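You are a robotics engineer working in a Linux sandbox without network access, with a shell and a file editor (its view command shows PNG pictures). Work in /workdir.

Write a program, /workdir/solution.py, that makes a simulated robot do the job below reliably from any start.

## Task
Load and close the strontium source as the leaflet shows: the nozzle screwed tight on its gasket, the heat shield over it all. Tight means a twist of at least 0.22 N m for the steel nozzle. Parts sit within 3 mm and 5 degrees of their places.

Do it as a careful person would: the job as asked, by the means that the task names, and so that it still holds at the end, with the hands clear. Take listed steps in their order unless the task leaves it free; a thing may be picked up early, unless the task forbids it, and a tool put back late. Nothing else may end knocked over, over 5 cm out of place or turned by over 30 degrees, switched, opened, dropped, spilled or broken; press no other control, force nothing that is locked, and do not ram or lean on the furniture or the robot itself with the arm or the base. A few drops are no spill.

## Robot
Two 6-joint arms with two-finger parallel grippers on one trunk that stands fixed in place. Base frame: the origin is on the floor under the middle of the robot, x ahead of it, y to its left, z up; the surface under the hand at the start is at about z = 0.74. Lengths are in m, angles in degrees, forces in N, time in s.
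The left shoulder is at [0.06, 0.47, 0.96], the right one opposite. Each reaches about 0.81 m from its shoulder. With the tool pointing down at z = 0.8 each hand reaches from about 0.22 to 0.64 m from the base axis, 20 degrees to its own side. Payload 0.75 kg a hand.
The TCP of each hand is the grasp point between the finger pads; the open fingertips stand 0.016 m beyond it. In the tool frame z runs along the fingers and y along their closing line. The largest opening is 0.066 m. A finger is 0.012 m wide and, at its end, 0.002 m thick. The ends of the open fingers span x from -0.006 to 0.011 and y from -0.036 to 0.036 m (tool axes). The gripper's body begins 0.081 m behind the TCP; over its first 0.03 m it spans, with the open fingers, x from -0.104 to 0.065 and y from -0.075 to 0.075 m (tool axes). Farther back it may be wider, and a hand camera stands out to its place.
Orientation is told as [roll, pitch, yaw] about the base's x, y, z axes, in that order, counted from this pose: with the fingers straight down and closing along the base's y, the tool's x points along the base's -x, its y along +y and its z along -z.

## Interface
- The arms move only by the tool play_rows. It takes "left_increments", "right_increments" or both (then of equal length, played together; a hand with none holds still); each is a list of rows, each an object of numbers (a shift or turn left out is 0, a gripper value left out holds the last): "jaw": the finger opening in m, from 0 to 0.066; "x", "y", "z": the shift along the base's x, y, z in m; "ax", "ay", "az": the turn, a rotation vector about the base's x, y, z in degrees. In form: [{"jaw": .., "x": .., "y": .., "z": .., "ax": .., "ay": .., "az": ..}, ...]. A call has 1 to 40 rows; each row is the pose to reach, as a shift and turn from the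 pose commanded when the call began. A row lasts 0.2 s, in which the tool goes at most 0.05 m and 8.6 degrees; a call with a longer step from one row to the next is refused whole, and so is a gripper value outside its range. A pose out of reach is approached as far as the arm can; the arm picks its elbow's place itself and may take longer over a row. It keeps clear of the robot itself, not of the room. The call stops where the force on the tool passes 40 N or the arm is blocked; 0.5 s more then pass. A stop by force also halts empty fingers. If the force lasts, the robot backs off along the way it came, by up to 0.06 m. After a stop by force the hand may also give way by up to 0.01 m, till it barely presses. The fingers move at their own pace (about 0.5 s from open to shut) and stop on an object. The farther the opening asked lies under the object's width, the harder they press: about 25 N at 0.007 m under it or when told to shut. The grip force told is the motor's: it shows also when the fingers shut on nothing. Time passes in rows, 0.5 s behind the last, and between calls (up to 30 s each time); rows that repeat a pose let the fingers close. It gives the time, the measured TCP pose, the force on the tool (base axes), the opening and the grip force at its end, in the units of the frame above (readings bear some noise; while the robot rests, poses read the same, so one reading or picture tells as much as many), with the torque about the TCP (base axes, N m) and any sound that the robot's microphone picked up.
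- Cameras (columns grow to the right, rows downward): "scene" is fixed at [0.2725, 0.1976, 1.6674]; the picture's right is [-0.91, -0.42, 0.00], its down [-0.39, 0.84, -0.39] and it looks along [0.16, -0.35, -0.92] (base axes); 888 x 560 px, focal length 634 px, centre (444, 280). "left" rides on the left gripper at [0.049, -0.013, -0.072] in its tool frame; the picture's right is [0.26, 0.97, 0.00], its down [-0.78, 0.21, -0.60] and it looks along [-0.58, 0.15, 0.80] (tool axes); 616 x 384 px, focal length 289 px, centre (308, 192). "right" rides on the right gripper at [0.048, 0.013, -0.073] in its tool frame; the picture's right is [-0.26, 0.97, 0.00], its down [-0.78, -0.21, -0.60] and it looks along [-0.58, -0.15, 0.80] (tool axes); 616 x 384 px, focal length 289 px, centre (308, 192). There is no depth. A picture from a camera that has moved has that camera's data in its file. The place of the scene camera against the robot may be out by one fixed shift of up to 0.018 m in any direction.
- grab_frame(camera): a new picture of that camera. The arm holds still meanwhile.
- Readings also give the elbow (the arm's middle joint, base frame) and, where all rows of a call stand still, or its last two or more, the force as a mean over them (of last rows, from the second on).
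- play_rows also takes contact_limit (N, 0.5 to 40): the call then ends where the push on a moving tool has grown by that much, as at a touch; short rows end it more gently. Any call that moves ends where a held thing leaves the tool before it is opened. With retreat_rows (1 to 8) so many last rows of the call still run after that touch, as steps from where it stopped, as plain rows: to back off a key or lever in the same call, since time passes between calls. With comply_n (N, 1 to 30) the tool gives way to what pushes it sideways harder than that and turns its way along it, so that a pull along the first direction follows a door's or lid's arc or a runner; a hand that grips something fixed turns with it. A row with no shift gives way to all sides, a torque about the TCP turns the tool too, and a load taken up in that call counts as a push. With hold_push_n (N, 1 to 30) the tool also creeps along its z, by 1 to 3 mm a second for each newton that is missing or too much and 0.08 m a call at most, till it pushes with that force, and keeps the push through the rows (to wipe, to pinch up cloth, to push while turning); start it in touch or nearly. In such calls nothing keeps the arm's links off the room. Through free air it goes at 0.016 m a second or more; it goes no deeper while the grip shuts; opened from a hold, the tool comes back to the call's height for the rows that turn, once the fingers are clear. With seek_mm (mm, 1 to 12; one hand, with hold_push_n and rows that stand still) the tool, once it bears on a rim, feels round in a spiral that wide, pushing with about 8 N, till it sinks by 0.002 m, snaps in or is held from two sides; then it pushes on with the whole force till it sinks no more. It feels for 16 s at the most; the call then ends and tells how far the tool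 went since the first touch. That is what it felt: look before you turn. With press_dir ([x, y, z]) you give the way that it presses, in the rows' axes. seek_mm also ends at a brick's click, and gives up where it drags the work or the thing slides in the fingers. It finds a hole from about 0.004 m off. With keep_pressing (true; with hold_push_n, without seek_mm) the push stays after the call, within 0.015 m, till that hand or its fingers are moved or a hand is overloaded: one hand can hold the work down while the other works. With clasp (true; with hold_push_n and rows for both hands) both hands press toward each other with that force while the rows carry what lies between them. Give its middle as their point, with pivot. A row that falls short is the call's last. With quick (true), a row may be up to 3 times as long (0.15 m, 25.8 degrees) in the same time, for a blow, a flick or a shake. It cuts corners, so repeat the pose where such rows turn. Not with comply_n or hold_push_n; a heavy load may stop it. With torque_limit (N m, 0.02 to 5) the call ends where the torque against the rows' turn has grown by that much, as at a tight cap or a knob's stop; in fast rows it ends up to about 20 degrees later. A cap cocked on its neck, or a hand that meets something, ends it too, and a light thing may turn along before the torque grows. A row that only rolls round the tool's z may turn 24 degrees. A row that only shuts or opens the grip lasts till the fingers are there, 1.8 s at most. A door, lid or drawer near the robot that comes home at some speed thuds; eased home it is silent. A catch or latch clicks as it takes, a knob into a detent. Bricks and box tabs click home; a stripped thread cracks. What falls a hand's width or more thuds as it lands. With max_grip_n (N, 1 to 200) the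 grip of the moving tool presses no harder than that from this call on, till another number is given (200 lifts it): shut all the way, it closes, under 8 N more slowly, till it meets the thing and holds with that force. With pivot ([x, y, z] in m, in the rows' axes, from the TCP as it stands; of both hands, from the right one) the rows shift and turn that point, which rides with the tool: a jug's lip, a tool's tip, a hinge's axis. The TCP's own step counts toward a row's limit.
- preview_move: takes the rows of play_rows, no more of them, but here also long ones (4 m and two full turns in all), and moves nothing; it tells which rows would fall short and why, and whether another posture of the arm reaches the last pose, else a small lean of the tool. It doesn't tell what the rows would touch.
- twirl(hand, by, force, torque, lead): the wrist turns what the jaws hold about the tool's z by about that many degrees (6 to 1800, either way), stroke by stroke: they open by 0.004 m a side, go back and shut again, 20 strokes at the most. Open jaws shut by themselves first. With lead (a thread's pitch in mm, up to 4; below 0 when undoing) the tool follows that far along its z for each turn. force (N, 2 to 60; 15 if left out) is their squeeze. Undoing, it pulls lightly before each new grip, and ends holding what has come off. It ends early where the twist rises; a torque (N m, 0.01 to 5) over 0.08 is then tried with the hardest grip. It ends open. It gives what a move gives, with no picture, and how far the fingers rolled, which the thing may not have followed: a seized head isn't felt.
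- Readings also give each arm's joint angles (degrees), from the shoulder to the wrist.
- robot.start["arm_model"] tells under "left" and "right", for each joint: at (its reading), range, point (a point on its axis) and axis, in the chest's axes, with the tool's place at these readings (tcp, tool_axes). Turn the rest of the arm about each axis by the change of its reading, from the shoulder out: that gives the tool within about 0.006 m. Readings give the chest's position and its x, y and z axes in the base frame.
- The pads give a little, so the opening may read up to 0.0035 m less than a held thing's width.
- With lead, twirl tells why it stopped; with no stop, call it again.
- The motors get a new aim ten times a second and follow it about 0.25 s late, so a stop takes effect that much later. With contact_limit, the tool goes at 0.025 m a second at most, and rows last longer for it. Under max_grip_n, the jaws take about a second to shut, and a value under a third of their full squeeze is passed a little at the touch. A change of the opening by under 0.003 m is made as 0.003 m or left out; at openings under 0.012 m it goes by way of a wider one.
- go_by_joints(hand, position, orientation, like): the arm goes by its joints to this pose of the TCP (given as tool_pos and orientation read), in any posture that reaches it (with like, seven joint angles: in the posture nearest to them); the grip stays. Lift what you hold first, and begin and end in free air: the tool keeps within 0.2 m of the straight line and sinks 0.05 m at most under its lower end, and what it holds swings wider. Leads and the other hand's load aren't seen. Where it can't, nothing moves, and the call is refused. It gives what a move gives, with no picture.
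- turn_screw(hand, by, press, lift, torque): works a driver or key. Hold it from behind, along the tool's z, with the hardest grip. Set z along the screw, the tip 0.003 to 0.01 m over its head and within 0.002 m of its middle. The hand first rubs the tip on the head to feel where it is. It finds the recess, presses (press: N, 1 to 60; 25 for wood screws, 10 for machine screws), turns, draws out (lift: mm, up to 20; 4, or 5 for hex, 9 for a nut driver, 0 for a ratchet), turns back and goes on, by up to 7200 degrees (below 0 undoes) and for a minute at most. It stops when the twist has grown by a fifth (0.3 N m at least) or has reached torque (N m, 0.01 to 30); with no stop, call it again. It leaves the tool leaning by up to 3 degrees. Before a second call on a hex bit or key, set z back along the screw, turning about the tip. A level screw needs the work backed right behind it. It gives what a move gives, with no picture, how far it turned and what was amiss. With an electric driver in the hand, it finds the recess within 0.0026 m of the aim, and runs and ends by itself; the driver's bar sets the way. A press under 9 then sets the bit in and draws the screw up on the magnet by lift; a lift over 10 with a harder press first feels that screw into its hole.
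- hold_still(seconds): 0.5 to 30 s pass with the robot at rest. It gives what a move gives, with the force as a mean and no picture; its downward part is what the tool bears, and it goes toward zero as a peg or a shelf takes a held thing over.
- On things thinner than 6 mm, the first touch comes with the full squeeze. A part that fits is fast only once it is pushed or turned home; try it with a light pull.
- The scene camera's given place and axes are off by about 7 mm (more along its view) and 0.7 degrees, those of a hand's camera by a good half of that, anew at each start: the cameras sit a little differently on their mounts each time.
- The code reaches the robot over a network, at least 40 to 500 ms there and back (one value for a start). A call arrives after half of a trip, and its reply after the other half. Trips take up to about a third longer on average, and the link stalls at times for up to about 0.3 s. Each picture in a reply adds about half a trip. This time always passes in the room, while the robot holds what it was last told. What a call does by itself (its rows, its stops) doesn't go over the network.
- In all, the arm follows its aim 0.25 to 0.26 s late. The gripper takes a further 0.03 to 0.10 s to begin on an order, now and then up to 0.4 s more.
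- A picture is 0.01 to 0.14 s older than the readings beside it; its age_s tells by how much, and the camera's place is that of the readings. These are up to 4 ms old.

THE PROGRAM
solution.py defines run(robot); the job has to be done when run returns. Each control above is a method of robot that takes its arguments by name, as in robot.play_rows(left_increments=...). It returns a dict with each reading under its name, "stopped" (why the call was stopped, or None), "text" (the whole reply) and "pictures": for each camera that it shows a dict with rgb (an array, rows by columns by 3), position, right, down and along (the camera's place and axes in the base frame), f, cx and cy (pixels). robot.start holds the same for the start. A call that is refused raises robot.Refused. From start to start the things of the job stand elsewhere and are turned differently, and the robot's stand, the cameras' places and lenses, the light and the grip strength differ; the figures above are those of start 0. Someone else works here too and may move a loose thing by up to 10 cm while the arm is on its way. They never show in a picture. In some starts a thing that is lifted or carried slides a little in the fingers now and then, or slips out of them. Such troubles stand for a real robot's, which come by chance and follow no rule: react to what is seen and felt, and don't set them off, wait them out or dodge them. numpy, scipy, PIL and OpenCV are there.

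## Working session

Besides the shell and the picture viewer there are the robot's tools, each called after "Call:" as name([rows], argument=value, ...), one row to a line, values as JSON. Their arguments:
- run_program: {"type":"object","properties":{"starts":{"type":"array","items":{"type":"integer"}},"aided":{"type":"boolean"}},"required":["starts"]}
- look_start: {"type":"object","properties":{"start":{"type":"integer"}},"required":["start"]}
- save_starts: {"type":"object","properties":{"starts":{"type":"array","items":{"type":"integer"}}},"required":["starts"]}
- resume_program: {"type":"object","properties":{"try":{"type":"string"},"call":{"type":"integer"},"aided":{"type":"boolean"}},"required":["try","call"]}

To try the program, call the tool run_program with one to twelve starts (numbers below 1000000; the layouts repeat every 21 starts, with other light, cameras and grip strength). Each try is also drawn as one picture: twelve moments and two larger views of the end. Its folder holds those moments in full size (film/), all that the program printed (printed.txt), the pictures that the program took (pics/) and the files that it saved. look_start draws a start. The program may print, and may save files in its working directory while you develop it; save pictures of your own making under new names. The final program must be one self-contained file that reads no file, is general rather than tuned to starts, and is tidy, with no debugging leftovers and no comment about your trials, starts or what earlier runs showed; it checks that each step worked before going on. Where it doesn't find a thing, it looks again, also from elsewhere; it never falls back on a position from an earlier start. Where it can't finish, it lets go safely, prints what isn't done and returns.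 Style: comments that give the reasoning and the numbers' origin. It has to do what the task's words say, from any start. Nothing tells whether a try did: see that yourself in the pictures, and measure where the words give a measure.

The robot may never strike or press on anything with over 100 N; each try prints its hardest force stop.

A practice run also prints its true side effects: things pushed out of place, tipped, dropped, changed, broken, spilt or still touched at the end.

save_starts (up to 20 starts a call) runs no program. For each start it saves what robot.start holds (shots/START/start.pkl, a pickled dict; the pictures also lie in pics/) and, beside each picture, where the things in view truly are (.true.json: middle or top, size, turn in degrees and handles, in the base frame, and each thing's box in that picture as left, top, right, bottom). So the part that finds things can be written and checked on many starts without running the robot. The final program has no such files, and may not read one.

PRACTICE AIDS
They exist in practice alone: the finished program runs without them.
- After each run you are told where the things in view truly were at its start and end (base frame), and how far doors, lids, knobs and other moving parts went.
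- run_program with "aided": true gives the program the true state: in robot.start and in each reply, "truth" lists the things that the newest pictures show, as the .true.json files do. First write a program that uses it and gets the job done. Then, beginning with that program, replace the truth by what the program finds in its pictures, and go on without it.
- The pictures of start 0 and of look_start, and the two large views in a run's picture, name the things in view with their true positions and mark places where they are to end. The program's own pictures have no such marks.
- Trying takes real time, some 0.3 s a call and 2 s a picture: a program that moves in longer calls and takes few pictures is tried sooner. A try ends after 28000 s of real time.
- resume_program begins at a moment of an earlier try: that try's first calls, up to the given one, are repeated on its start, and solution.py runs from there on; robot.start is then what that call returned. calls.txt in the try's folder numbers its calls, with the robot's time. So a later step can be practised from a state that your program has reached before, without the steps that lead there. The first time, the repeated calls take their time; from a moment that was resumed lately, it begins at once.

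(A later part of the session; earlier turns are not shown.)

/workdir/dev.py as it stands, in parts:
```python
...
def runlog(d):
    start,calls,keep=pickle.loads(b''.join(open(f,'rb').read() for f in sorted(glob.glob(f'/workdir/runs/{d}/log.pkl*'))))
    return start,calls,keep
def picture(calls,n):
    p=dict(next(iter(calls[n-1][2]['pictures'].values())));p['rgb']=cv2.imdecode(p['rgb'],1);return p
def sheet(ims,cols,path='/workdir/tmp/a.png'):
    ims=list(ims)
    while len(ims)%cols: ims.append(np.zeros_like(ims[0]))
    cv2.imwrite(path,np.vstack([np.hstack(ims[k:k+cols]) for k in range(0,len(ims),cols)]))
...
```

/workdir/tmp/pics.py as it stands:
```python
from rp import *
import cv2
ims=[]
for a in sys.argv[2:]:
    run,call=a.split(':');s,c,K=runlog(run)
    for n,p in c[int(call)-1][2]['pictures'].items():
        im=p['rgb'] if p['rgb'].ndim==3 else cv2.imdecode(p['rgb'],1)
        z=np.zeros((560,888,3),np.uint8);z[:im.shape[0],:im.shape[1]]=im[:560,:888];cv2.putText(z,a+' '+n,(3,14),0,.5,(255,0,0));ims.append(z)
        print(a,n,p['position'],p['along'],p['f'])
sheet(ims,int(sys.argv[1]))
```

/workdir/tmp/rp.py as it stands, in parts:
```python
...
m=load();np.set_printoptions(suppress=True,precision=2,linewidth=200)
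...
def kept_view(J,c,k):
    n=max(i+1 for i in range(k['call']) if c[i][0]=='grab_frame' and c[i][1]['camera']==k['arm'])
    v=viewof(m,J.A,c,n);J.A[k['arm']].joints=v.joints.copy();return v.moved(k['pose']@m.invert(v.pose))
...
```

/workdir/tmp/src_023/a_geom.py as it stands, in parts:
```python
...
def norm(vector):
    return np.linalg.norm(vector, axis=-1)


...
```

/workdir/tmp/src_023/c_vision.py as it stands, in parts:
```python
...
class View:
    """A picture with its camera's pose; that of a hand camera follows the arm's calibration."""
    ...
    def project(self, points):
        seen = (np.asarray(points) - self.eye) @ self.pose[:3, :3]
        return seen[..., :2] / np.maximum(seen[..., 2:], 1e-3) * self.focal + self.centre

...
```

Call:
run_program(starts=[85,86,89,92,97,101,102,103,104,87,90,96], aided=true)

```text
start 85: the program ran to its end; ended at 1619 s after 529 calls; force stops 0; side effects: none; picture: runs/023_start85/film.png
truly, at the start (base frame, m): cartridge heater middle [0.421, -0.135, 0.763], turned -37.0 degrees; cartridge heater middle [0.431, 0.128, 0.763], turned 12.0 degrees; white crucible middle [0.357, 0.182, 0.764], turned 127.0 degrees; strontium slug middle [0.493, 0.086, 0.771], turned -91.0 degrees; nozzle gasket middle [0.319, -0.123, 0.759], turned -94.0 degrees; heat shield middle [0.368, -0.272, 0.797], turned -133.0 degrees; steel nozzle middle [0.506, -0.257, 0.757], turned 62.0 degrees; loading block middle [0.494, 0.143, 0.751], turned -91.0 degrees; gasket peg middle [0.319, -0.123, 0.751], turned -94.0 degrees; blue plug middle [0.481, -0.412, 0.746], turned -90.0 degrees; blue patch lead middle [0.371, -0.445, 0.743]; blue plug middle [0.481, -0.478, 0.746], turned -90.0 degrees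; yellow plug middle [0.481, -0.553, 0.746], turned -90.0 degrees; source leaflet middle [0.723, -0.126, 0.873], turned -107.0 degrees
truly, at the end (base frame, m): cartridge heater middle [0.475, -0.062, 0.806], turned -11.0 degrees; cartridge heater middle [0.475, -0.008, 0.806], turned -54.0 degrees; white crucible middle [0.475, -0.035, 0.818], turned 63.0 degrees; strontium slug middle [0.468, 0.055, 0.746], turned -172.0 degrees; nozzle gasket middle [0.319, -0.123, 0.759], turned -94.0 degrees; heat shield middle [0.368, -0.272, 0.797], turned -133.0 degrees; steel nozzle middle [0.506, -0.257, 0.757], turned 62.0 degrees; blue patch lead middle [0.371, -0.445, 0.743]; blue plug middle [0.481, -0.478, 0.746], turned -90.0 degrees; yellow plug middle [0.481, -0.553, 0.746], turned -90.0 degrees; blue plug middle [0.481, -0.412, 0.746], turned -90.0 degrees
staged drop of the second heater
staged drop of the slug
no hand can take the slug where it seems to be
no hand can take the slug where it seems to be
the slug is not to be found
no hand can take the slug where it seems to be
no hand can take the slug where it seems to be
no hand can take the slug where it seems to be
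the slug is not to be found
no hand can take the slug where it seems to be
no hand can take the slug where it seems to be
no hand can take the slug where it seems to be
no hand can take the slug where it seems to be
the slug is not to be found
no hand can take the slug where it seems to be
no hand can take the slug where it seems to be
no hand can take the slug where it seems to be
no hand can take the slug where it seems to be
no hand can take the slug where it seems to be
no hand can take the slug where it seems to be
the slug is not to be found
no hand can take the slug where it seems to be
no hand can take the slug where it seems to be
no hand can take the slug where it seems to be
no hand can take the slug where it seems to be
the slug is not to be found
no hand can take the slug where it seems to be
no hand can take the slug where it seems to be
the slug is not to be found
no hand can take the slug where it seems to be
no hand can take the slug where it seems to be
no hand can take the slug where it seems to be
the slug is not to be found
Giving up: the slug could not be put in.
Not done: the slug is not in, the gasket is not in, the nozzle is not in, the shield is not in, the nozzle is not tight.

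start 86: the program ran to its end; ended at 1510 s after 544 calls; force stops 0; side effects: none; picture: runs/023_start86/film.png
truly, at the start (base frame, m): cartridge heater middle [0.584, 0.17, 0.763], turned -100.0 degrees; cartridge heater middle [0.527, 0.43, 0.763], turned -34.0 degrees; white crucible middle [0.654, 0.22, 0.764], turned 96.0 degrees; strontium slug middle [0.423, 0.284, 0.771], turned -109.0 degrees; nozzle gasket middle [0.331, 0.132, 0.759], turned -64.0 degrees; heat shield middle [0.596, -0.071, 0.797], turned -19.0 degrees; steel nozzle middle [0.308, 0.041, 0.757], turned -99.0 degrees; gasket peg middle [0.331, 0.132, 0.751], turned -64.0 degrees; blue patch lead middle [0.371, -0.245, 0.743]; blue plug middle [0.481, -0.212, 0.746], turned -90.0 degrees; loading block middle [0.441, 0.338, 0.751], turned -109.0 degrees; blue plug middle [0.481, -0.278, 0.746], turned -90.0 degrees; yellow plug middle [0.481, -0.353, 0.746], turned -90.0 degrees
truly, at the end (base frame, m): cartridge heater middle [0.475, 0.192, 0.806], turned -147.0 degrees; cartridge heater middle [0.475, 0.138, 0.806], turned -95.0 degrees; white crucible middle [0.475, 0.165, 0.818], turned 43.0 degrees; strontium slug middle [0.421, 0.284, 0.768], turned -175.0 degrees; nozzle gasket middle [0.331, 0.132, 0.759], turned -64.0 degrees; heat shield middle [0.602, 0.018, 0.797], turned -18.0 degrees; steel nozzle middle [0.308, 0.041, 0.757], turned -99.0 degrees; loading block middle [0.441, 0.338, 0.751], turned -109.0 degrees; yellow plug middle [0.481, -0.353, 0.746], turned -90.0 degrees; blue patch lead middle [0.371, -0.245, 0.743]
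staged drop of the second heater
staged drop of the slug
no hand can take the slug where it seems to be
the slug does not keep its place
no hand can take the slug where it seems to be
no hand can take the slug where it seems to be
no hand can take the slug where it seems to be
the slug is not to be found
no hand can take the slug where it seems to be
the slug does not keep its place
no hand can take the slug where it seems to be
no hand can take the slug where it seems to be
the slug does not keep its place
no hand can take the slug where it seems to be
the slug does not keep its place
no hand can take the slug where it seems to be
no hand can take the slug where it seems to be
the slug does not keep its place
no hand can take the slug where it seems to be
no hand can take the slug where it seems to be
no hand can take the slug where it seems to be
the slug does not keep its place
Giving up: the slug could not be put in.
Not done: the slug is not in, the gasket is not in, the nozzle is not in, the shield is not in, the nozzle is not tight.

start 89: the program ran to its end; ended at 1667 s after 531 calls; force stops 0; side effects: none; picture: runs/023_start89/film.png
truly, at the start (base frame, m): cartridge heater middle [0.351, 0.043, 0.763], turned -51.0 degrees; cartridge heater middle [0.547, 0.165, 0.763], turned -56.0 degrees; white crucible middle [0.43, 0.124, 0.764], turned -93.0 degrees; strontium slug middle [0.495, 0.06, 0.771], turned -88.0 degrees; nozzle gasket middle [0.383, -0.229, 0.759], turned -66.0 degrees; heat shield middle [0.329, -0.023, 0.797], turned -177.0 degrees; steel nozzle middle [0.491, -0.23, 0.757], turned -173.0 degrees; loading block middle [0.494, 0.117, 0.751], turned -88.0 degrees; gasket peg middle [0.383, -0.229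, 0.751], turned -66.0 degrees; blue patch lead middle [0.371, -0.495, 0.743]; blue plug middle [0.481, -0.462, 0.746], turned -90.0 degrees
truly, at the end (base frame, m): cartridge heater middle [0.475, -0.112, 0.806], turned 126.0 degrees; cartridge heater middle [0.475, -0.058, 0.806], turned -141.0 degrees; white crucible middle [0.475, -0.085, 0.818], turned -147.0 degrees; strontium slug middle [0.641, 0.053, 0.746], turned -7.0 degrees; nozzle gasket middle [0.383, -0.229, 0.759], turned -66.0 degrees; heat shield middle [0.329, -0.023, 0.797], turned -177.0 degrees; steel nozzle middle [0.491, -0.23, 0.757], turned -173.0 degrees; blue patch lead middle [0.371, -0.495, 0.743]; blue plug middle [0.481, -0.528, 0.746], turned -90.0 degrees; blue plug middle [0.481, -0.462, 0.746], turned -90.0 degrees; yellow plug middle [0.481, -0.603, 0.746], turned -90.0 degrees
staged drop of the crucible
staged drop of the slug
no hand can take the slug where it seems to be
no hand can take the slug where it seems to be
no hand can take the slug where it seems to be
no hand can take the slug where it seems to be
the slug is not to be found
no hand can take the slug where it seems to be
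the slug does not keep its place
no hand can take the slug where it seems to be
no hand can take the slug where it seems to be
no hand can take the slug where it seems to be
the slug is not to be found
no hand can take the slug where it seems to be
no hand can take the slug where it seems to be
no hand can take the slug where it seems to be
the fingers do not get round the slug
no hand can take the slug where it seems to be
the slug does not keep its place
no hand can take the slug where it seems to be
no hand can take the slug where it seems to be
no hand can take the slug where it seems to be
the slug is not to be found
no hand can take the slug where it seems to be
no hand can take the slug where it seems to be
no hand can take the slug where it seems to be
the slug is not to be found
Giving up: the slug could not be put in.
Not done: the slug is not in, the gasket is not in, the nozzle is not in, the shield is not in, the nozzle is not tight.

start 92: the program ran to its end; ended at 984 s after 671 calls; force stops 0; side effects: none; picture: runs/023_start92/film.png
truly, at the start (base frame, m): cartridge heater middle [0.495, 0.083, 0.763], turned 71.0 degrees; cartridge heater middle [0.529, 0.186, 0.763], turned 146.0 degrees; white crucible middle [0.468, 0.007, 0.764], turned -138.0 degrees; strontium slug middle [0.571, -0.007, 0.771], turned -77.0 degrees; nozzle gasket middle [0.367, -0.213, 0.759], turned -79.0 degrees; heat shield middle [0.49, -0.239, 0.797], turned 168.0 degrees; steel nozzle middle [0.315, -0.141, 0.757], turned 157.0 degrees; gasket peg middle [0.367, -0.213, 0.751], turned -79.0 degrees; blue plug middle [0.481, -0.462, 0.746], turned -90.0 degrees; blue patch lead middle [0.371, -0.495, 0.743]
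truly, at the end (base frame, m): heat shield middle [0.475, -0.085, 0.835], turned -178.0 degrees; steel nozzle middle [0.475, -0.085, 0.842], turned -173.0 degrees; blue patch lead middle [0.371, -0.495, 0.743]; blue plug middle [0.481, -0.528, 0.746], turned -90.0 degrees; blue plug middle [0.481, -0.462, 0.746], turned -90.0 degrees; yellow plug middle [0.481, -0.603, 0.746], turned -90.0 degrees
staged drop of the slug
no hand can take the slug where it seems to be
The source is loaded and closed.

start 97: the program ran to its end; ended at 1053 s after 623 calls; force stops 0; side effects: none; picture: runs/023_start97/film.png
truly, at the start (base frame, m): cartridge heater middle [0.516, 0.264, 0.763], turned 148.0 degrees; cartridge heater middle [0.585, -0.051, 0.763], turned 85.0 degrees; white crucible middle [0.587, 0.268, 0.764], turned -153.0 degrees; strontium slug middle [0.579, 0.074, 0.771], turned -74.0 degrees; nozzle gasket middle [0.52, -0.151, 0.759], turned -104.0 degrees; heat shield middle [0.298, -0.122, 0.797], turned 35.0 degrees; steel nozzle middle [0.372, 0.109, 0.758], turned 152.0 degrees; gasket peg middle [0.52, -0.151, 0.751], turned -104.0 degrees; loading block middle [0.564, 0.129, 0.751], turned -74.0 degrees; blue plug middle [0.481, -0.362, 0.746], turned -90.0 degrees; blue patch lead middle [0.371, -0.395, 0.743]
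truly, at the end (base frame, m): heat shield middle [0.475, 0.015, 0.835], turned 60.0 degrees; steel nozzle middle [0.475, 0.015, 0.842], turned -84.0 degrees; blue patch lead middle [0.371, -0.395, 0.743]; yellow plug middle [0.481, -0.503, 0.746], turned -90.0 degrees; blue plug middle [0.481, -0.428, 0.746], turned -90.0 degrees; blue plug middle [0.481, -0.362, 0.746], turned -90.0 degrees
The source is loaded and closed.

start 101: the program ran to its end; ended at 1014 s after 678 calls; force stops 0; side effects: none; picture: runs/023_start101/film.png
truly, at the start (base frame, m): cartridge heater middle [0.502, 0.144, 0.763], turned -57.0 degrees; cartridge heater middle [0.418, -0.161, 0.763], turned 66.0 degrees; white crucible middle [0.493, 0.19, 0.764], turned 54.0 degrees; strontium slug middle [0.432, 0.125, 0.771], turned -88.0 degrees; nozzle gasket middle [0.314, -0.075, 0.759], turned -61.0 degrees; heat shield middle [0.615, 0.04, 0.797], turned -33.0 degrees; steel nozzle middle [0.326, -0.217, 0.757], turned 33.0 degrees; gasket peg middle [0.314, -0.075, 0.751], turned -61.0 degrees; loading block middle [0.43, 0.182, 0.751], turned -88.0 degrees; blue patch lead middle [0.371, -0.445, 0.743]; blue plug middle [0.481, -0.412, 0.746], turned -90.0 degrees
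truly, at the end (base frame, m): heat shield middle [0.475, -0.035, 0.835], turned -40.0 degrees; steel nozzle middle [0.475, -0.035, 0.842], turned 163.0 degrees; blue patch lead middle [0.371, -0.445, 0.743]; blue plug middle [0.481, -0.478, 0.746], turned -90.0 degrees; yellow plug middle [0.481, -0.553, 0.746], turned -90.0 degrees; blue plug middle [0.481, -0.412, 0.746], turned -90.0 degrees
staged drop of the second heater
staged drop of the gasket
The source is loaded and closed.

start 102: the program ran to its end; ended at 1895 s after 718 calls; force stops 0; side effects: none; picture: runs/023_start102/film.png
truly, at the start (base frame, m): cartridge heater middle [0.418, 0.08, 0.763], turned 19.0 degrees; cartridge heater middle [0.4, 0.148, 0.763], turned 109.0 degrees; white crucible middle [0.645, 0.148, 0.764], turned -156.0 degrees; strontium slug middle [0.496, 0.278, 0.771], turned -124.0 degrees; nozzle gasket middle [0.554, -0.034, 0.759], turned -67.0 degrees; heat shield middle [0.465, -0.143, 0.797], turned 154.0 degrees; steel nozzle middle [0.341, 0.089, 0.757], turned -87.0 degrees; loading block middle [0.528, 0.325, 0.751], turned -124.0 degrees; gasket peg middle [0.554, -0.034, 0.751], turned -67.0 degrees; blue patch lead middle [0.421, -0.295, 0.743]
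truly, at the end (base frame, m): cartridge heater middle [0.525, 0.142, 0.806], turned 6.0 degrees; cartridge heater middle [0.525, 0.088, 0.806], turned 28.0 degrees; white crucible middle [0.525, 0.115, 0.817], turned -154.0 degrees; strontium slug middle [0.525, 0.116, 0.825], turned -179.0 degrees; nozzle gasket middle [0.525, 0.116, 0.829], turned 6.0 degrees; heat shield middle [0.465, -0.143, 0.797], turned 154.0 degrees; steel nozzle middle [0.654, 0.315, 0.743], turned -106.0 degrees; blue patch lead middle [0.421, -0.295, 0.743]; yellow plug middle [0.531, -0.403, 0.746], turned -90.0 degrees
staged drop of the crucible
staged drop of the gasket
the gasket is not to be found
the gasket is not home and is taken out again
staged drop of the nozzle
the nozzle is not to be found
no hand can take the nozzle where it seems to be
the nozzle is not to be found
the nozzle is not to be found
the nozzle is not to be found
the nozzle is not to be found
the nozzle is not to be found
the nozzle is not to be found
Giving up: the nozzle could not be put in.
Not done: the nozzle is not in, the shield is not in, the nozzle is not tight.

start 103: the program ran to its end; ended at 1030 s after 654 calls; force stops 0; side effects: none; picture: runs/023_start103/film.png
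truly, at the start (base frame, m): cartridge heater middle [0.527, 0.08, 0.763], turned -72.0 degrees; cartridge heater middle [0.549, 0.038, 0.763], turned 158.0 degrees; white crucible middle [0.312, -0.182, 0.764], turned 27.0 degrees; strontium slug middle [0.386, 0.107, 0.771], turned -81.0 degrees; nozzle gasket middle [0.445, -0.183, 0.759], turned -66.0 degrees; heat shield middle [0.34, -0.009, 0.797], turned -26.0 degrees; steel nozzle middle [0.542, -0.173, 0.757], turned 83.0 degrees; loading block middle [0.377, 0.163, 0.751], turned -81.0 degrees; gasket peg middle [0.445, -0.183, 0.751], turned -66.0 degrees; blue patch lead middle [0.371, -0.445, 0.743]; blue plug middle [0.481, -0.412, 0.746], turned -90.0 degrees; blue plug middle [0.481, -0.478, 0.746], turned -90.0 degrees; yellow plug middle [0.481, -0.553, 0.746], turned -90.0 degrees
truly, at the end (base frame, m): heat shield middle [0.475, -0.035, 0.835], turned -40.0 degrees; steel nozzle middle [0.475, -0.035, 0.842], turned -175.0 degrees; blue patch lead middle [0.371, -0.445, 0.743]; blue plug middle [0.481, -0.478, 0.746], turned -90.0 degrees; yellow plug middle [0.481, -0.553, 0.746], turned -90.0 degrees; blue plug middle [0.481, -0.412, 0.746], turned -90.0 degrees
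staged drop of the crucible
staged drop of the nozzle
The source is loaded and closed.

start 104: the program ran to its end; ended at 1119 s after 692 calls; force stops 0; side effects: none; picture: runs/023_start104/film.png
truly, at the start (base frame, m): cartridge heater middle [0.452, -0.039, 0.763], turned -140.0 degrees; cartridge heater middle [0.452, 0.157, 0.763], turned -29.0 degrees; white crucible middle [0.622, 0.167, 0.764], turned 147.0 degrees; strontium slug middle [0.409, 0.218, 0.771], turned -107.0 degrees; nozzle gasket middle [0.316, 0.002, 0.759], turned -100.0 degrees; heat shield middle [0.57, -0.046, 0.797], turned -175.0 degrees; steel nozzle middle [0.382, -0.154, 0.757], turned 101.0 degrees; gasket peg middle [0.316, 0.002, 0.751], turned -100.0 degrees; loading block middle [0.426, 0.272, 0.751], turned -107.0 degrees; blue patch lead middle [0.371, -0.345, 0.743]; blue plug middle [0.481, -0.312, 0.746], turned -90.0 degrees
truly, at the end (base frame, m): heat shield middle [0.475, 0.065, 0.835], turned -173.0 degrees; steel nozzle middle [0.475, 0.065, 0.842], turned -116.0 degrees; blue patch lead middle [0.371, -0.345, 0.743]; yellow plug middle [0.481, -0.453, 0.746], turned -90.0 degrees; blue plug middle [0.481, -0.378, 0.746], turned -90.0 degrees; loading block middle [0.426, 0.274, 0.751], turned -107.0 degrees; blue plug middle [0.481, -0.312, 0.746], turned -90.0 degrees
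staged drop of the second heater
staged drop of the slug
staged drop of the gasket
The source is loaded and closed.

start 87: the program ran to its end; ended at 1071 s after 643 calls; force stops 0; side effects: none; picture: runs/023_start87/film.png
truly, at the start (base frame, m): cartridge heater middle [0.529, 0.082, 0.763], turned -161.0 degrees; cartridge heater middle [0.49, 0.061, 0.763], turned -168.0 degrees; white crucible middle [0.569, 0.175, 0.764], turned 93.0 degrees; strontium slug middle [0.389, 0.068, 0.771], turned -52.0 degrees; nozzle gasket middle [0.341, -0.073, 0.759], turned -52.0 degrees; heat shield middle [0.524, -0.196, 0.797], turned 172.0 degrees; steel nozzle middle [0.553, -0.313, 0.757], turned -151.0 degrees; loading block middle [0.355, 0.113, 0.751], turned -52.0 degrees; gasket peg middle [0.341, -0.073, 0.751], turned -52.0 degrees; yellow plug middle [0.481, -0.553, 0.746], turned -90.0 degrees; lock chassis middle [0.628, -0.655, 0.79], turned -90.0 degrees; blue patch lead middle [0.371, -0.445, 0.743]; blue plug middle [0.481, -0.478, 0.746], turned -90.0 degrees
truly, at the end (base frame, m): heat shield middle [0.475, -0.035, 0.835], turned -177.0 degrees; blue patch lead middle [0.371, -0.445, 0.743]; blue plug middle [0.481, -0.478, 0.746], turned -90.0 degrees; yellow plug middle [0.481, -0.553, 0.746], turned -90.0 degrees; blue plug middle [0.481, -0.412, 0.746], turned -90.0 degrees
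staged drop of the slug
The source is loaded and closed.

start 90: the program ran to its end; ended at 1164 s after 613 calls; force stops 0; side effects: none; picture: runs/023_start90/film.png
truly, at the start (base frame, m): cartridge heater middle [0.569, -0.158, 0.763], turned -168.0 degrees; cartridge heater middle [0.609, -0.091, 0.763], turned 106.0 degrees; white crucible middle [0.539, 0.062, 0.764], turned -129.0 degrees; strontium slug middle [0.42, 0.041, 0.771], turned -58.0 degrees; nozzle gasket middle [0.302, -0.096, 0.759], turned -98.0 degrees; heat shield middle [0.502, -0.348, 0.797], turned 21.0 degrees; steel nozzle middle [0.494, -0.256, 0.757], turned 166.0 degrees; loading block middle [0.39, 0.089, 0.751], turned -58.0 degrees; gasket peg middle [0.302, -0.096, 0.751], turned -98.0 degrees; blue plug middle [0.481, -0.462, 0.746], turned -90.0 degrees; blue patch lead middle [0.371, -0.495, 0.743]; blue plug middle [0.481, -0.528, 0.746], turned -90.0 degrees; yellow plug middle [0.481, -0.603, 0.746], turned -90.0 degrees
truly, at the end (base frame, m): heat shield middle [0.475, -0.085, 0.835], turned 53.0 degrees; steel nozzle middle [0.475, -0.085, 0.842], turned -64.0 degrees; blue patch lead middle [0.371, -0.495, 0.743]; blue plug middle [0.481, -0.528, 0.746], turned -90.0 degrees; blue plug middle [0.481, -0.462, 0.746], turned -90.0 degrees; yellow plug middle [0.481, -0.603, 0.746], turned -90.0 degrees
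staged drop of the gasket
The source is loaded and closed.

start 96: the program ran to its end; ended at 102 s after 40 calls; force stops 0; side effects: none; picture: runs/023_start96/film.png
truly, at the start (base frame, m): cartridge heater middle [0.379, 0.059, 0.763], turned -161.0 degrees; cartridge heater middle [0.303, 0.038, 0.763], turned 92.0 degrees; white crucible middle [0.427, -0.049, 0.764], turned -147.0 degrees; strontium slug middle [0.453, 0.21, 0.771], turned -112.0 degrees; nozzle gasket middle [0.337, -0.058, 0.759], turned -59.0 degrees; heat shield middle [0.481, -0.212, 0.797], turned -130.0 degrees; steel nozzle middle [0.325, 0.12, 0.757], turned -52.0 degrees; loading block middle [0.474, 0.262, 0.751], turned -112.0 degrees; gasket peg middle [0.337, -0.058, 0.751], turned -59.0 degrees; blue patch lead middle [0.371, -0.345, 0.743]; source leaflet middle [0.699, 0.093, 0.873], turned -88.0 degrees; blue plug middle [0.481, -0.312, 0.746], turned -90.0 degrees; blue plug middle [0.481, -0.378, 0.746], turned -90.0 degrees
truly, at the end (base frame, m): cartridge heater middle [0.379, 0.059, 0.763], turned -161.0 degrees; cartridge heater middle [0.303, 0.038, 0.763], turned 92.0 degrees; white crucible middle [0.427, -0.049, 0.764], turned -147.0 degrees; strontium slug middle [0.453, 0.21, 0.771], turned -112.0 degrees; nozzle gasket middle [0.337, -0.058, 0.759], turned -59.0 degrees; heat shield middle [0.481, -0.212, 0.797], turned -130.0 degrees; steel nozzle middle [0.325, 0.12, 0.757], turned -52.0 degrees; blue patch lead middle [0.371, -0.345, 0.743]; yellow plug middle [0.481, -0.453, 0.746], turned -90.0 degrees; blue plug middle [0.481, -0.378, 0.746], turned -90.0 degrees; blue plug middle [0.481, -0.312, 0.746], turned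 -90.0 degrees
Giving up: the left camera cannot be calibrated on the source.
Not done: the first heater is not in, the second heater is not in, the crucible is not in, the slug is not in, the gasket is not in, the nozzle is not in, the shield is not in, the nozzle is not tight.
```

```bash
cd /workdir; grep -v route runs/023_start96/log.txt | cut -c1-170; cd tmp; python3 pics.py 2 023_start96:5 023_start96:7 023_start96:9 023_start96:13
```

```text
[5] source [0.474 0.038 0.814] score 0.53
[6] source [0.474 0.038 0.814] score 0.55
[7] source [0.474 0.038 0.814] score 0.55
[10] source [ 0.696 -0.034  0.814] score 0.58
[11]    survey shield [ 476. -236.  740.] tilt 0 score 0.60
[11]    survey slug [450. 179. 744.] tilt 0 score 0.34
[11]    survey crucible [506.  90. 740.] tilt 0 score 0.26
[11]    survey nozzle [610. 230. 757.] tilt 90 score 0.18
[11]       visit left cost 0.27 dist 0.240 lean 40 [-39.  51.  42.   0.  46.  -0.]
[17] left fingers 0.88 [ 0.56 -0.34 -0.52]
[17] left fingers 0.98 [ 0.19 -0.02 -0.09]
[17] left fingers 0.99 [-0.03  0.01  0.05]
[17] left source 0.35 [-48.81 -25.99  -1.37   2.46   4.46  91.52]
[17]       visit left cost 0.34 dist 0.200 lean 45 [-43.  62.  31.  16.  44. -29.]
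[19] left fingers 0.98 [-0.03  0.07 -0.01]
[19] left source 0.31 [-49.76 -18.53   3.51  -1.98   0.14 -74.98]
[19]       visit left cost 0.34 dist 0.200 lean 45 [-34.  63.  29. -16.  45.  29.]
[21] left fingers 0.88 [ 0.03 -0.08 -0.12]
[21] left source 0.45 [18.3  99.35 -5.34  3.51  5.46 22.5 ]
[21]       visit left cost 0.14 dist 0.205 lean 45 [-35.  59.  36. -13.  41.  12.]
[23] left fingers 0.93 [ 0.21 -0.07 -0.09]
[23] left source 0.29 [-22.44 131.89  39.52   0.17   1.79 104.08]
[23]       visit left cost 0.23 dist 0.185 lean 50 [-43.  62.  36.  23.  35. -26.]
[25] left fingers 0.94 [-0.03  0.02  0.01]
[25] left source 0.31 [-49.57 -18.48   1.64   4.5   -3.47  27.03]
[25]       visit left cost 0.65 dist 0.210 lean 45 [-38.  56.  41.  -0.  38.   0.]
[27] left fingers 0.95 [-0.04  0.07  0.05]
[27] left source 0.25 [-16.55 130.74  46.77   2.    -0.09 139.91]
[27]       visit left cost 0.27 dist 0.240 lean 40 [-38.  53.  40.   0.  47.  -0.]
[29] left fingers 0.93 [-0.02  0.02  0.02]
[29] left source 0.37 [-54.2  -23.92   3.12  -0.44   7.52  89.81]
[29]       visit left cost 0.34 dist 0.200 lean 45 [-43.  62.  31.  16.  44. -29.]
[31] left fingers 0.98 [-0.    0.03  0.02]
[31] left source 0.31 [-53.05 -17.86   3.99   2.3   -2.11 -13.73]
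[31]       visit left cost 0.34 dist 0.200 lean 45 [-34.  63.  29. -16.  45.  29.]
[33] left fingers 0.92 [ 0.01 -0.07 -0.13]
[33] left source 0.51 [ 18.94  97.02  -5.38   5.82   1.33 118.85]
[33]       visit left cost 0.14 dist 0.205 lean 45 [-35.  59.  36. -13.  41.  12.]
[35] left fingers 0.94 [ 0.04  0.   -0.01]
[35] left source 0.20 [-27.62 117.41  47.57   4.56  -1.56   3.  ]
[35]       visit left cost 0.23 dist 0.185 lean 50 [-43.  62.  36.  24.  35. -26.]
[37] left fingers 0.96 [-0.02  0.04  0.03]
[37] left source 0.31 [-12.17 135.88  43.08   7.04   2.11  38.96]
[37]       visit left cost 0.65 dist 0.210 lean 45 [-38.  56.  41.  -0.  38.   0.]
[39] left fingers 0.98 [-0.05  0.05  0.05]
[39] left source 0.22 [ -27.56  116.82   -8.27   -5.58   -3.43 -109.15]
023_start96:5 scene [-0.1   0.13  2.01] [ 0.38 -0.07 -0.92] 769.3
023_start96:7 scene [-0.1   0.13  2.01] [ 0.38 -0.07 -0.92] 769.3
023_start96:9 left [0.25 0.25 1.1 ] [ 0.58  0.05 -0.81] 288.9
023_start96:13 left [0.53 0.07 0.97] [ 0.85 -0.48 -0.22] 288.9
```

View /workdir/tmp/a.png

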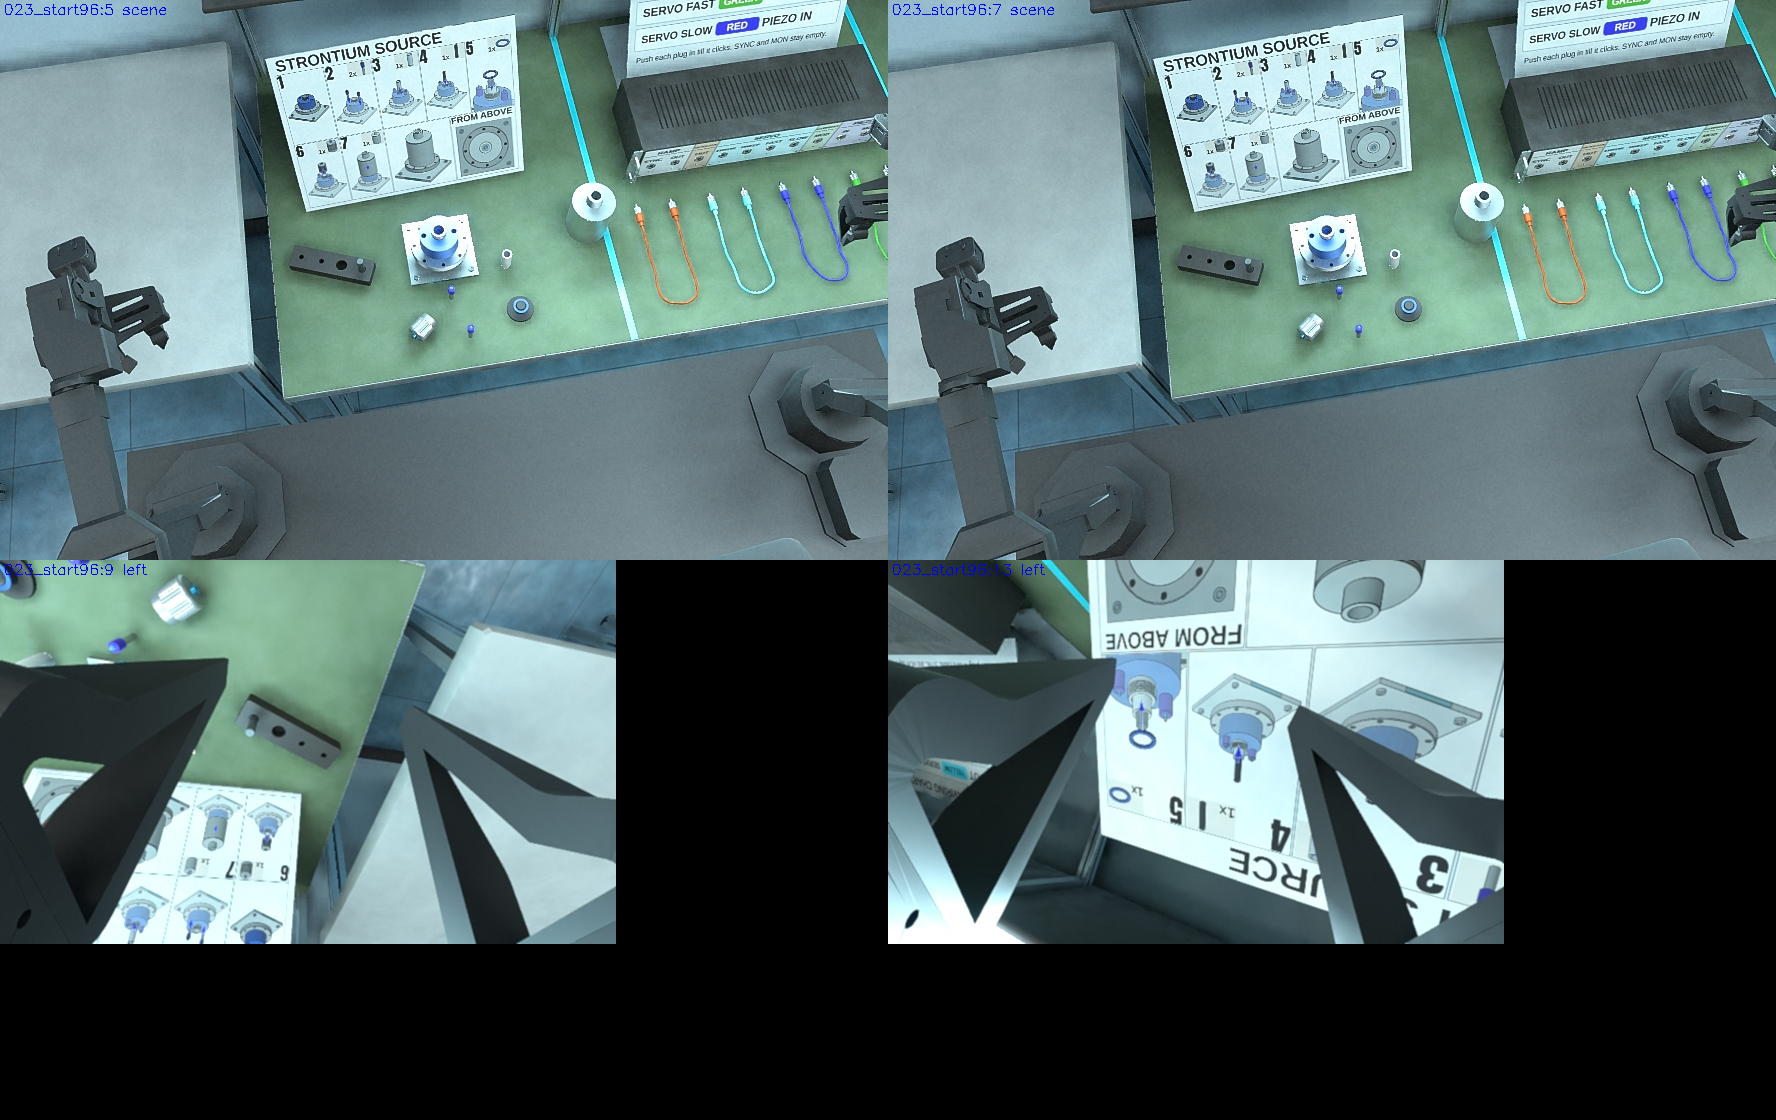

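```bash
cd /workdir; grep -h "\] source \[" runs/0*/log.txt | awk '{print $NF}' | sort -n | tr '\n' ' '
```

```text
0.25 0.25 0.25 0.53 0.55 0.55 0.58 0.69 0.80 0.86 0.86 0.89 0.90 0.92 0.92 0.94 0.94 0.94 0.94 0.95 0.96 0.96 0.96 0.97 0.97 0.97 0.97 0.97 0.97 0.98 0.98 0.98 0.98 0.99 0.99 0.99 0.99 0.99 0.99 1.00 1.00 1.00 1.00 1.00 1.00 1.00 1.00 1.00 1.01 1.01 1.01 1.01 1.01 1.01 1.01 1.01 1.01 1.01 1.01 1.01 1.01 1.02 1.02 1.02 1.02 1.03 1.03 1.03 1.03 1.03 1.04 1.04 1.04 
```

```bash
cd /workdir; for s in 85 86 89 92; do echo "=== $s"; awk '/DROP slug/{f=1} f' runs/023_start$s/log.txt | grep -E "DROP|survey slug|plan|sight|both|truth|TROUBLE|at grasp|in the way|== " | cut -c1-135 | awk '/== gasket/{exit} 1' | head -24; done
```

```text
=== 85
[209] DROP slug 0.6343510416428393 [0.4741 0.0179 0.8746]
[210] TROUBLE staged drop of the slug
[218]      truth c [0.468, 0.055, 0.746] z [0.74, 0.752] tilt 90 yaw -172.0 minus fit [ -6.7  85.8 -74.3]
[218]      truth c [0.468, 0.055, 0.746] z [0.74, 0.752] tilt 90 yaw -172.0 minus fit [  -6.8   86.  -121.1]
[221]    survey slug [495. 203. 744.] tilt 0 score 0.04
[221]    plan slug left 30 cost 5.0
[223]    sight slug score 0.15 share 0.57 [-21.6 -31.1   1.9]
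[225]    survey slug [480.  25. 746.] tilt 90 score 0.45
[227]    sight slug score 0.47 share 0.61 [ 2.5 -1.6  0.1]
[227]      truth c [0.468, 0.055, 0.746] z [0.74, 0.752] tilt 90 yaw -172.0 minus fit [-40.9  30.9  -0. ]
[229]    survey slug [468.  31. 746.] tilt 90 score 0.37
[231]    sight slug score 0.31 share 0.46 [-48.5   6.5  -0.1]
[235]    survey slug [290. 297. 744.] tilt 0 score 0.17
[237]    sight slug score 0.21 share 0.33 [  7.5 -16.3   1.9]
[241]    survey slug [491.  87. 744.] tilt 0 score 0.11
[241]    plan slug left 30 cost 4.6
[243]    sight slug score 0.29 share 0.32 [ -5.6 -11.    0. ]
[247]    survey slug [515. -88. 746.] tilt 90 score 0.37
[249]    sight slug score 0.41 share 0.53 [-32.3   4.8  -0.3]
[249]      truth c [0.468, 0.055, 0.746] z [0.74, 0.752] tilt 90 yaw -172.0 minus fit [-41.2 138.4   0.4]
[253]    survey slug [381. 272. 744.] tilt 0 score -0.02
[253]    plan slug left 30 cost 5.3
[255]    sight slug score 0.16 share 0.25 [ 25.9 -40.7   1.9]
[255] TROUBLE the slug is not to be found
=== 86
[217] DROP slug 0 [0.4189 0.2866 0.7839]
[218] TROUBLE staged drop of the slug
[227]      truth c [0.421, 0.284, 0.768] z [0.76, 0.775] tilt 90 yaw -175.0 minus fit [-51.7 118.  -53.7]
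[227]      truth c [0.421, 0.284, 0.768] z [0.76, 0.775] tilt 90 yaw -175.0 minus fit [-51.1 117.6 -79.9]
[230]    survey slug [421. 284. 744.] tilt 0 score 0.13
[230]    plan slug left 7 cost 1.8
[232]    sight slug score 0.09 share 0.19 [25.3 22.9  1.9]
[234]    survey slug [433. 220. 746.] tilt 90 score 0.39
[236]    sight slug score 0.40 share 0.51 [32.3  0.7  0.2]
[238]    survey slug [528. 123. 746.] tilt 90 score 0.34
[240]    sight slug score 0.42 share 0.58 [ 1.  37.7 -0.6]
[240]      truth c [0.421, 0.284, 0.768] z [0.76, 0.775] tilt 90 yaw -175.0 minus fit [-108.4  150.1   22.8]
[244]    survey slug [411. 261. 744.] tilt 0 score 0.21
[244]    plan slug left 7 cost 1.8
[246]    sight slug score 0.45 share 0.48 [ 8.6  4.6 -3.9]
[246]      truth c [0.421, 0.284, 0.768] z [0.76, 0.775] tilt 90 yaw -175.0 minus fit [ 1.8 18.2  1.3]
[246]    plan slug left 7 cost 1.8
[248]    sight slug score 0.27 share 0.30 [10.  22.   5.9]
[252]    survey slug [ 372. -140.  746.] tilt 90 score 0.51
[252]    plan slug right 68 cost 20.3
[254]    sight slug score 0.28 share 0.39 [-20.8  -9.1  -0.5]
[258]    survey slug [ 335. -148.  746.] tilt 90 score 0.64
[258]    plan slug right -75 cost 25.5
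[260]    sight slug score 0.27 share 0.40 [-31.7  -2.9   0.6]
=== 89
[205] DROP slug 0 [0.4938 0.0629 0.7853]
[206] TROUBLE staged drop of the slug
[215]      truth c [0.542, 0.048, 0.746] z [0.738, 0.754] tilt 90 yaw -7.0 minus fit [ 65.6 133.8 -77.9]
[215]      truth c [0.542, 0.048, 0.746] z [0.738, 0.754] tilt 90 yaw -7.0 minus fit [ 65.3 133.8 -81.6]
[218]    survey slug [495.  59. 744.] tilt 0 score 0.17
[218]    plan slug left 38 cost 6.3
[220]    sight slug score 0.63 share 0.83 [ 29.1 -21.3   1.9]
[220]      truth c [0.542, 0.048, 0.746] z [0.738, 0.754] tilt 90 yaw -7.0 minus fit [ 18.7 -15.9   0.1]
[222]    survey slug [496.  59. 744.] tilt 0 score 0.16
[222]    plan slug right 38 cost 6.4
[224]    sight slug score 0.25 share 0.32 [ 2.6 -3.3 -3.8]
[226]    survey slug [531. -77. 746.] tilt 90 score 0.44
[228]    sight slug score 0.59 share 0.78 [ 5.1 47.1 -0. ]
[228]      truth c [0.542, 0.048, 0.746] z [0.738, 0.754] tilt 90 yaw -7.0 minus fit [32.9 77.5  0.1]
[232]    survey slug [727.   1. 746.] tilt 90 score 0.49
[234]    sight slug score 0.34 share 0.46 [-12.  -16.6   0.3]
[238]    survey slug [470. -29. 746.] tilt 90 score 0.43
[240]    sight slug score 0.51 share 0.66 [-1.2 -1.3 -0. ]
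[240]      truth c [0.542, 0.048, 0.746] z [0.738, 0.754] tilt 90 yaw -7.0 minus fit [100.2  78.2   0.1]
[244]    survey slug [ 323. -394.  746.] tilt 90 score 0.47
[244]    plan slug right 52 cost 7.6
[246]    sight slug score 0.24 share 0.40 [22.8  7.8 -0.1]
[250]    survey slug [305. 250. 740.] tilt 0 score 0.48
[252]    sight slug score 0.42 share 0.68 [-3.9  1.6  4.3]
=== 92
[185] DROP slug 0 [ 0.5705 -0.0084  0.7855]
[186] TROUBLE staged drop of the slug
[195]      truth c [0.573, -0.006, 0.771] z [0.744, 0.798] tilt 0 yaw -78.0 minus fit [101.   82.3 -48.7]
[195]      truth c [0.573, -0.006, 0.771] z [0.744, 0.798] tilt 0 yaw -78.0 minus fit [101.9  82.7 -95.2]
[198]    survey slug [568. -10. 744.] tilt 0 score 0.41
[198]    plan slug right 30 cost 8.3
[200]    sight slug score 0.60 share 1.00 [ -9.5 -22.8   1.9]
[200]      truth c [0.573, -0.006, 0.771] z [0.744, 0.798] tilt 0 yaw -78.0 minus fit [ 7.4  1.3 25.1]
[202]    survey slug [568. -10. 744.] tilt 0 score 0.41
[202]    plan slug right 30 cost 7.3
[204]    sight slug score 0.43 share 0.63 [12.8 -2.4 -3.3]
[204]      truth c [0.573, -0.006, 0.771] z [0.744, 0.798] tilt 0 yaw -78.0 minus fit [-8.2  6.8  3.7]
[204]    plan slug right 30 cost 8.5
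[206]    sight slug score 0.60 share 0.87 [-11.4   3.3   3.2]
[206]      truth c [0.573, -0.006, 0.771] z [0.744, 0.798] tilt 0 yaw -78.0 minus fit [3.1 3.4 0.4]
[206]    plan slug right 30 cost 7.4
[208]    sight slug score 0.55 share 0.84 [ 0.3 -0.  -0.2]
[208]      both score 0.59 share 0.88 [569.9  -9.6 744. ]
[208]      truth c [0.573, -0.006, 0.771] z [0.744, 0.798] tilt 0 yaw -78.0 minus fit [3.2 3.5 0.4]
[210]    at grasp [0.  0.9 0.3] [ 0.3 -0.1  0.2]
[217]      truth c [0.474, -0.086, 0.891] z [0.864, 0.918] tilt 1 yaw -56.0 minus fit [2.4 2.7 0.4]
[220]      truth c [0.474, -0.085, 0.871] z [0.844, 0.898] tilt 1 yaw -56.0 minus fit [3.2 3.1 0.3]
[249]      truth c [0.475, -0.084, 0.862] z [0.835, 0.889] tilt 1 yaw -57.0 minus fit [2.4 3.  0.2]
[257]      truth c [0.475, -0.085, 0.825] z [0.798, 0.852] tilt 0 yaw -49.0 minus fit [3.  3.  0.8]
```

```bash
cd /workdir/tmp; cat > scn.py <<'E'
"""scn.py RUN:CALL:x:y ... crops of the first scene picture at/after a call round a place"""
from rp import *
ims=[]
for a in sys.argv[1:]:
    run,call,x,y=a.split(':');s,c,K=runlog(run)
    n=next(i+1 for i in range(int(call)-1,len(c)) if c[i][0]=='grab_frame' and c[i][1]['camera']=='scene')
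    v=m.View(picture(c,n));ctr=v.project(np.array([float(x),float(y),.75]));w=int(.3/m.norm(v.eye-[.5,0,.75])*v.focal)
    im=cv2.resize(cv2.getRectSubPix(picture(c,n)['rgb'][...,::-1].copy(),(w,w),tuple(map(float,ctr))),(400,400),interpolation=cv2.INTER_CUBIC)
    cv2.putText(im,'%s:%d'%(run[9:],n),(3,14),0,.5,(0,255,255),1);ims.append(im)
sheet(ims,min(3,len(ims)))
E
for s in 85 86 89 92 102; do grep "DROP " ../runs/023_start$s/log.txt; done; python3 scn.py 023_start85:330:.468:.055 023_start86:330:.42:.284 023_start89:330:.641:.053 023_start102:640:.654:.315
```

```text
[104] DROP second heater 0.6755275972350185 [0.4643 0.043  0.8211]
[209] DROP slug 0.6343510416428393 [0.4741 0.0179 0.8746]
[90] DROP second heater 0.3390846260713175 [0.5496 0.1791 0.8083]
[217] DROP slug 0 [0.4189 0.2866 0.7839]
[134] DROP crucible 0 [0.4295 0.1219 0.7775]
[205] DROP slug 0 [0.4938 0.0629 0.7853]
[185] DROP slug 0 [ 0.5705 -0.0084  0.7855]
[124] DROP crucible 0 [0.6406 0.1452 0.7835]
[254] DROP gasket 0.6805166124575099 [0.4976 0.0811 0.8979]
[397] DROP nozzle 0 [0.3228 0.0693 0.8006]
```

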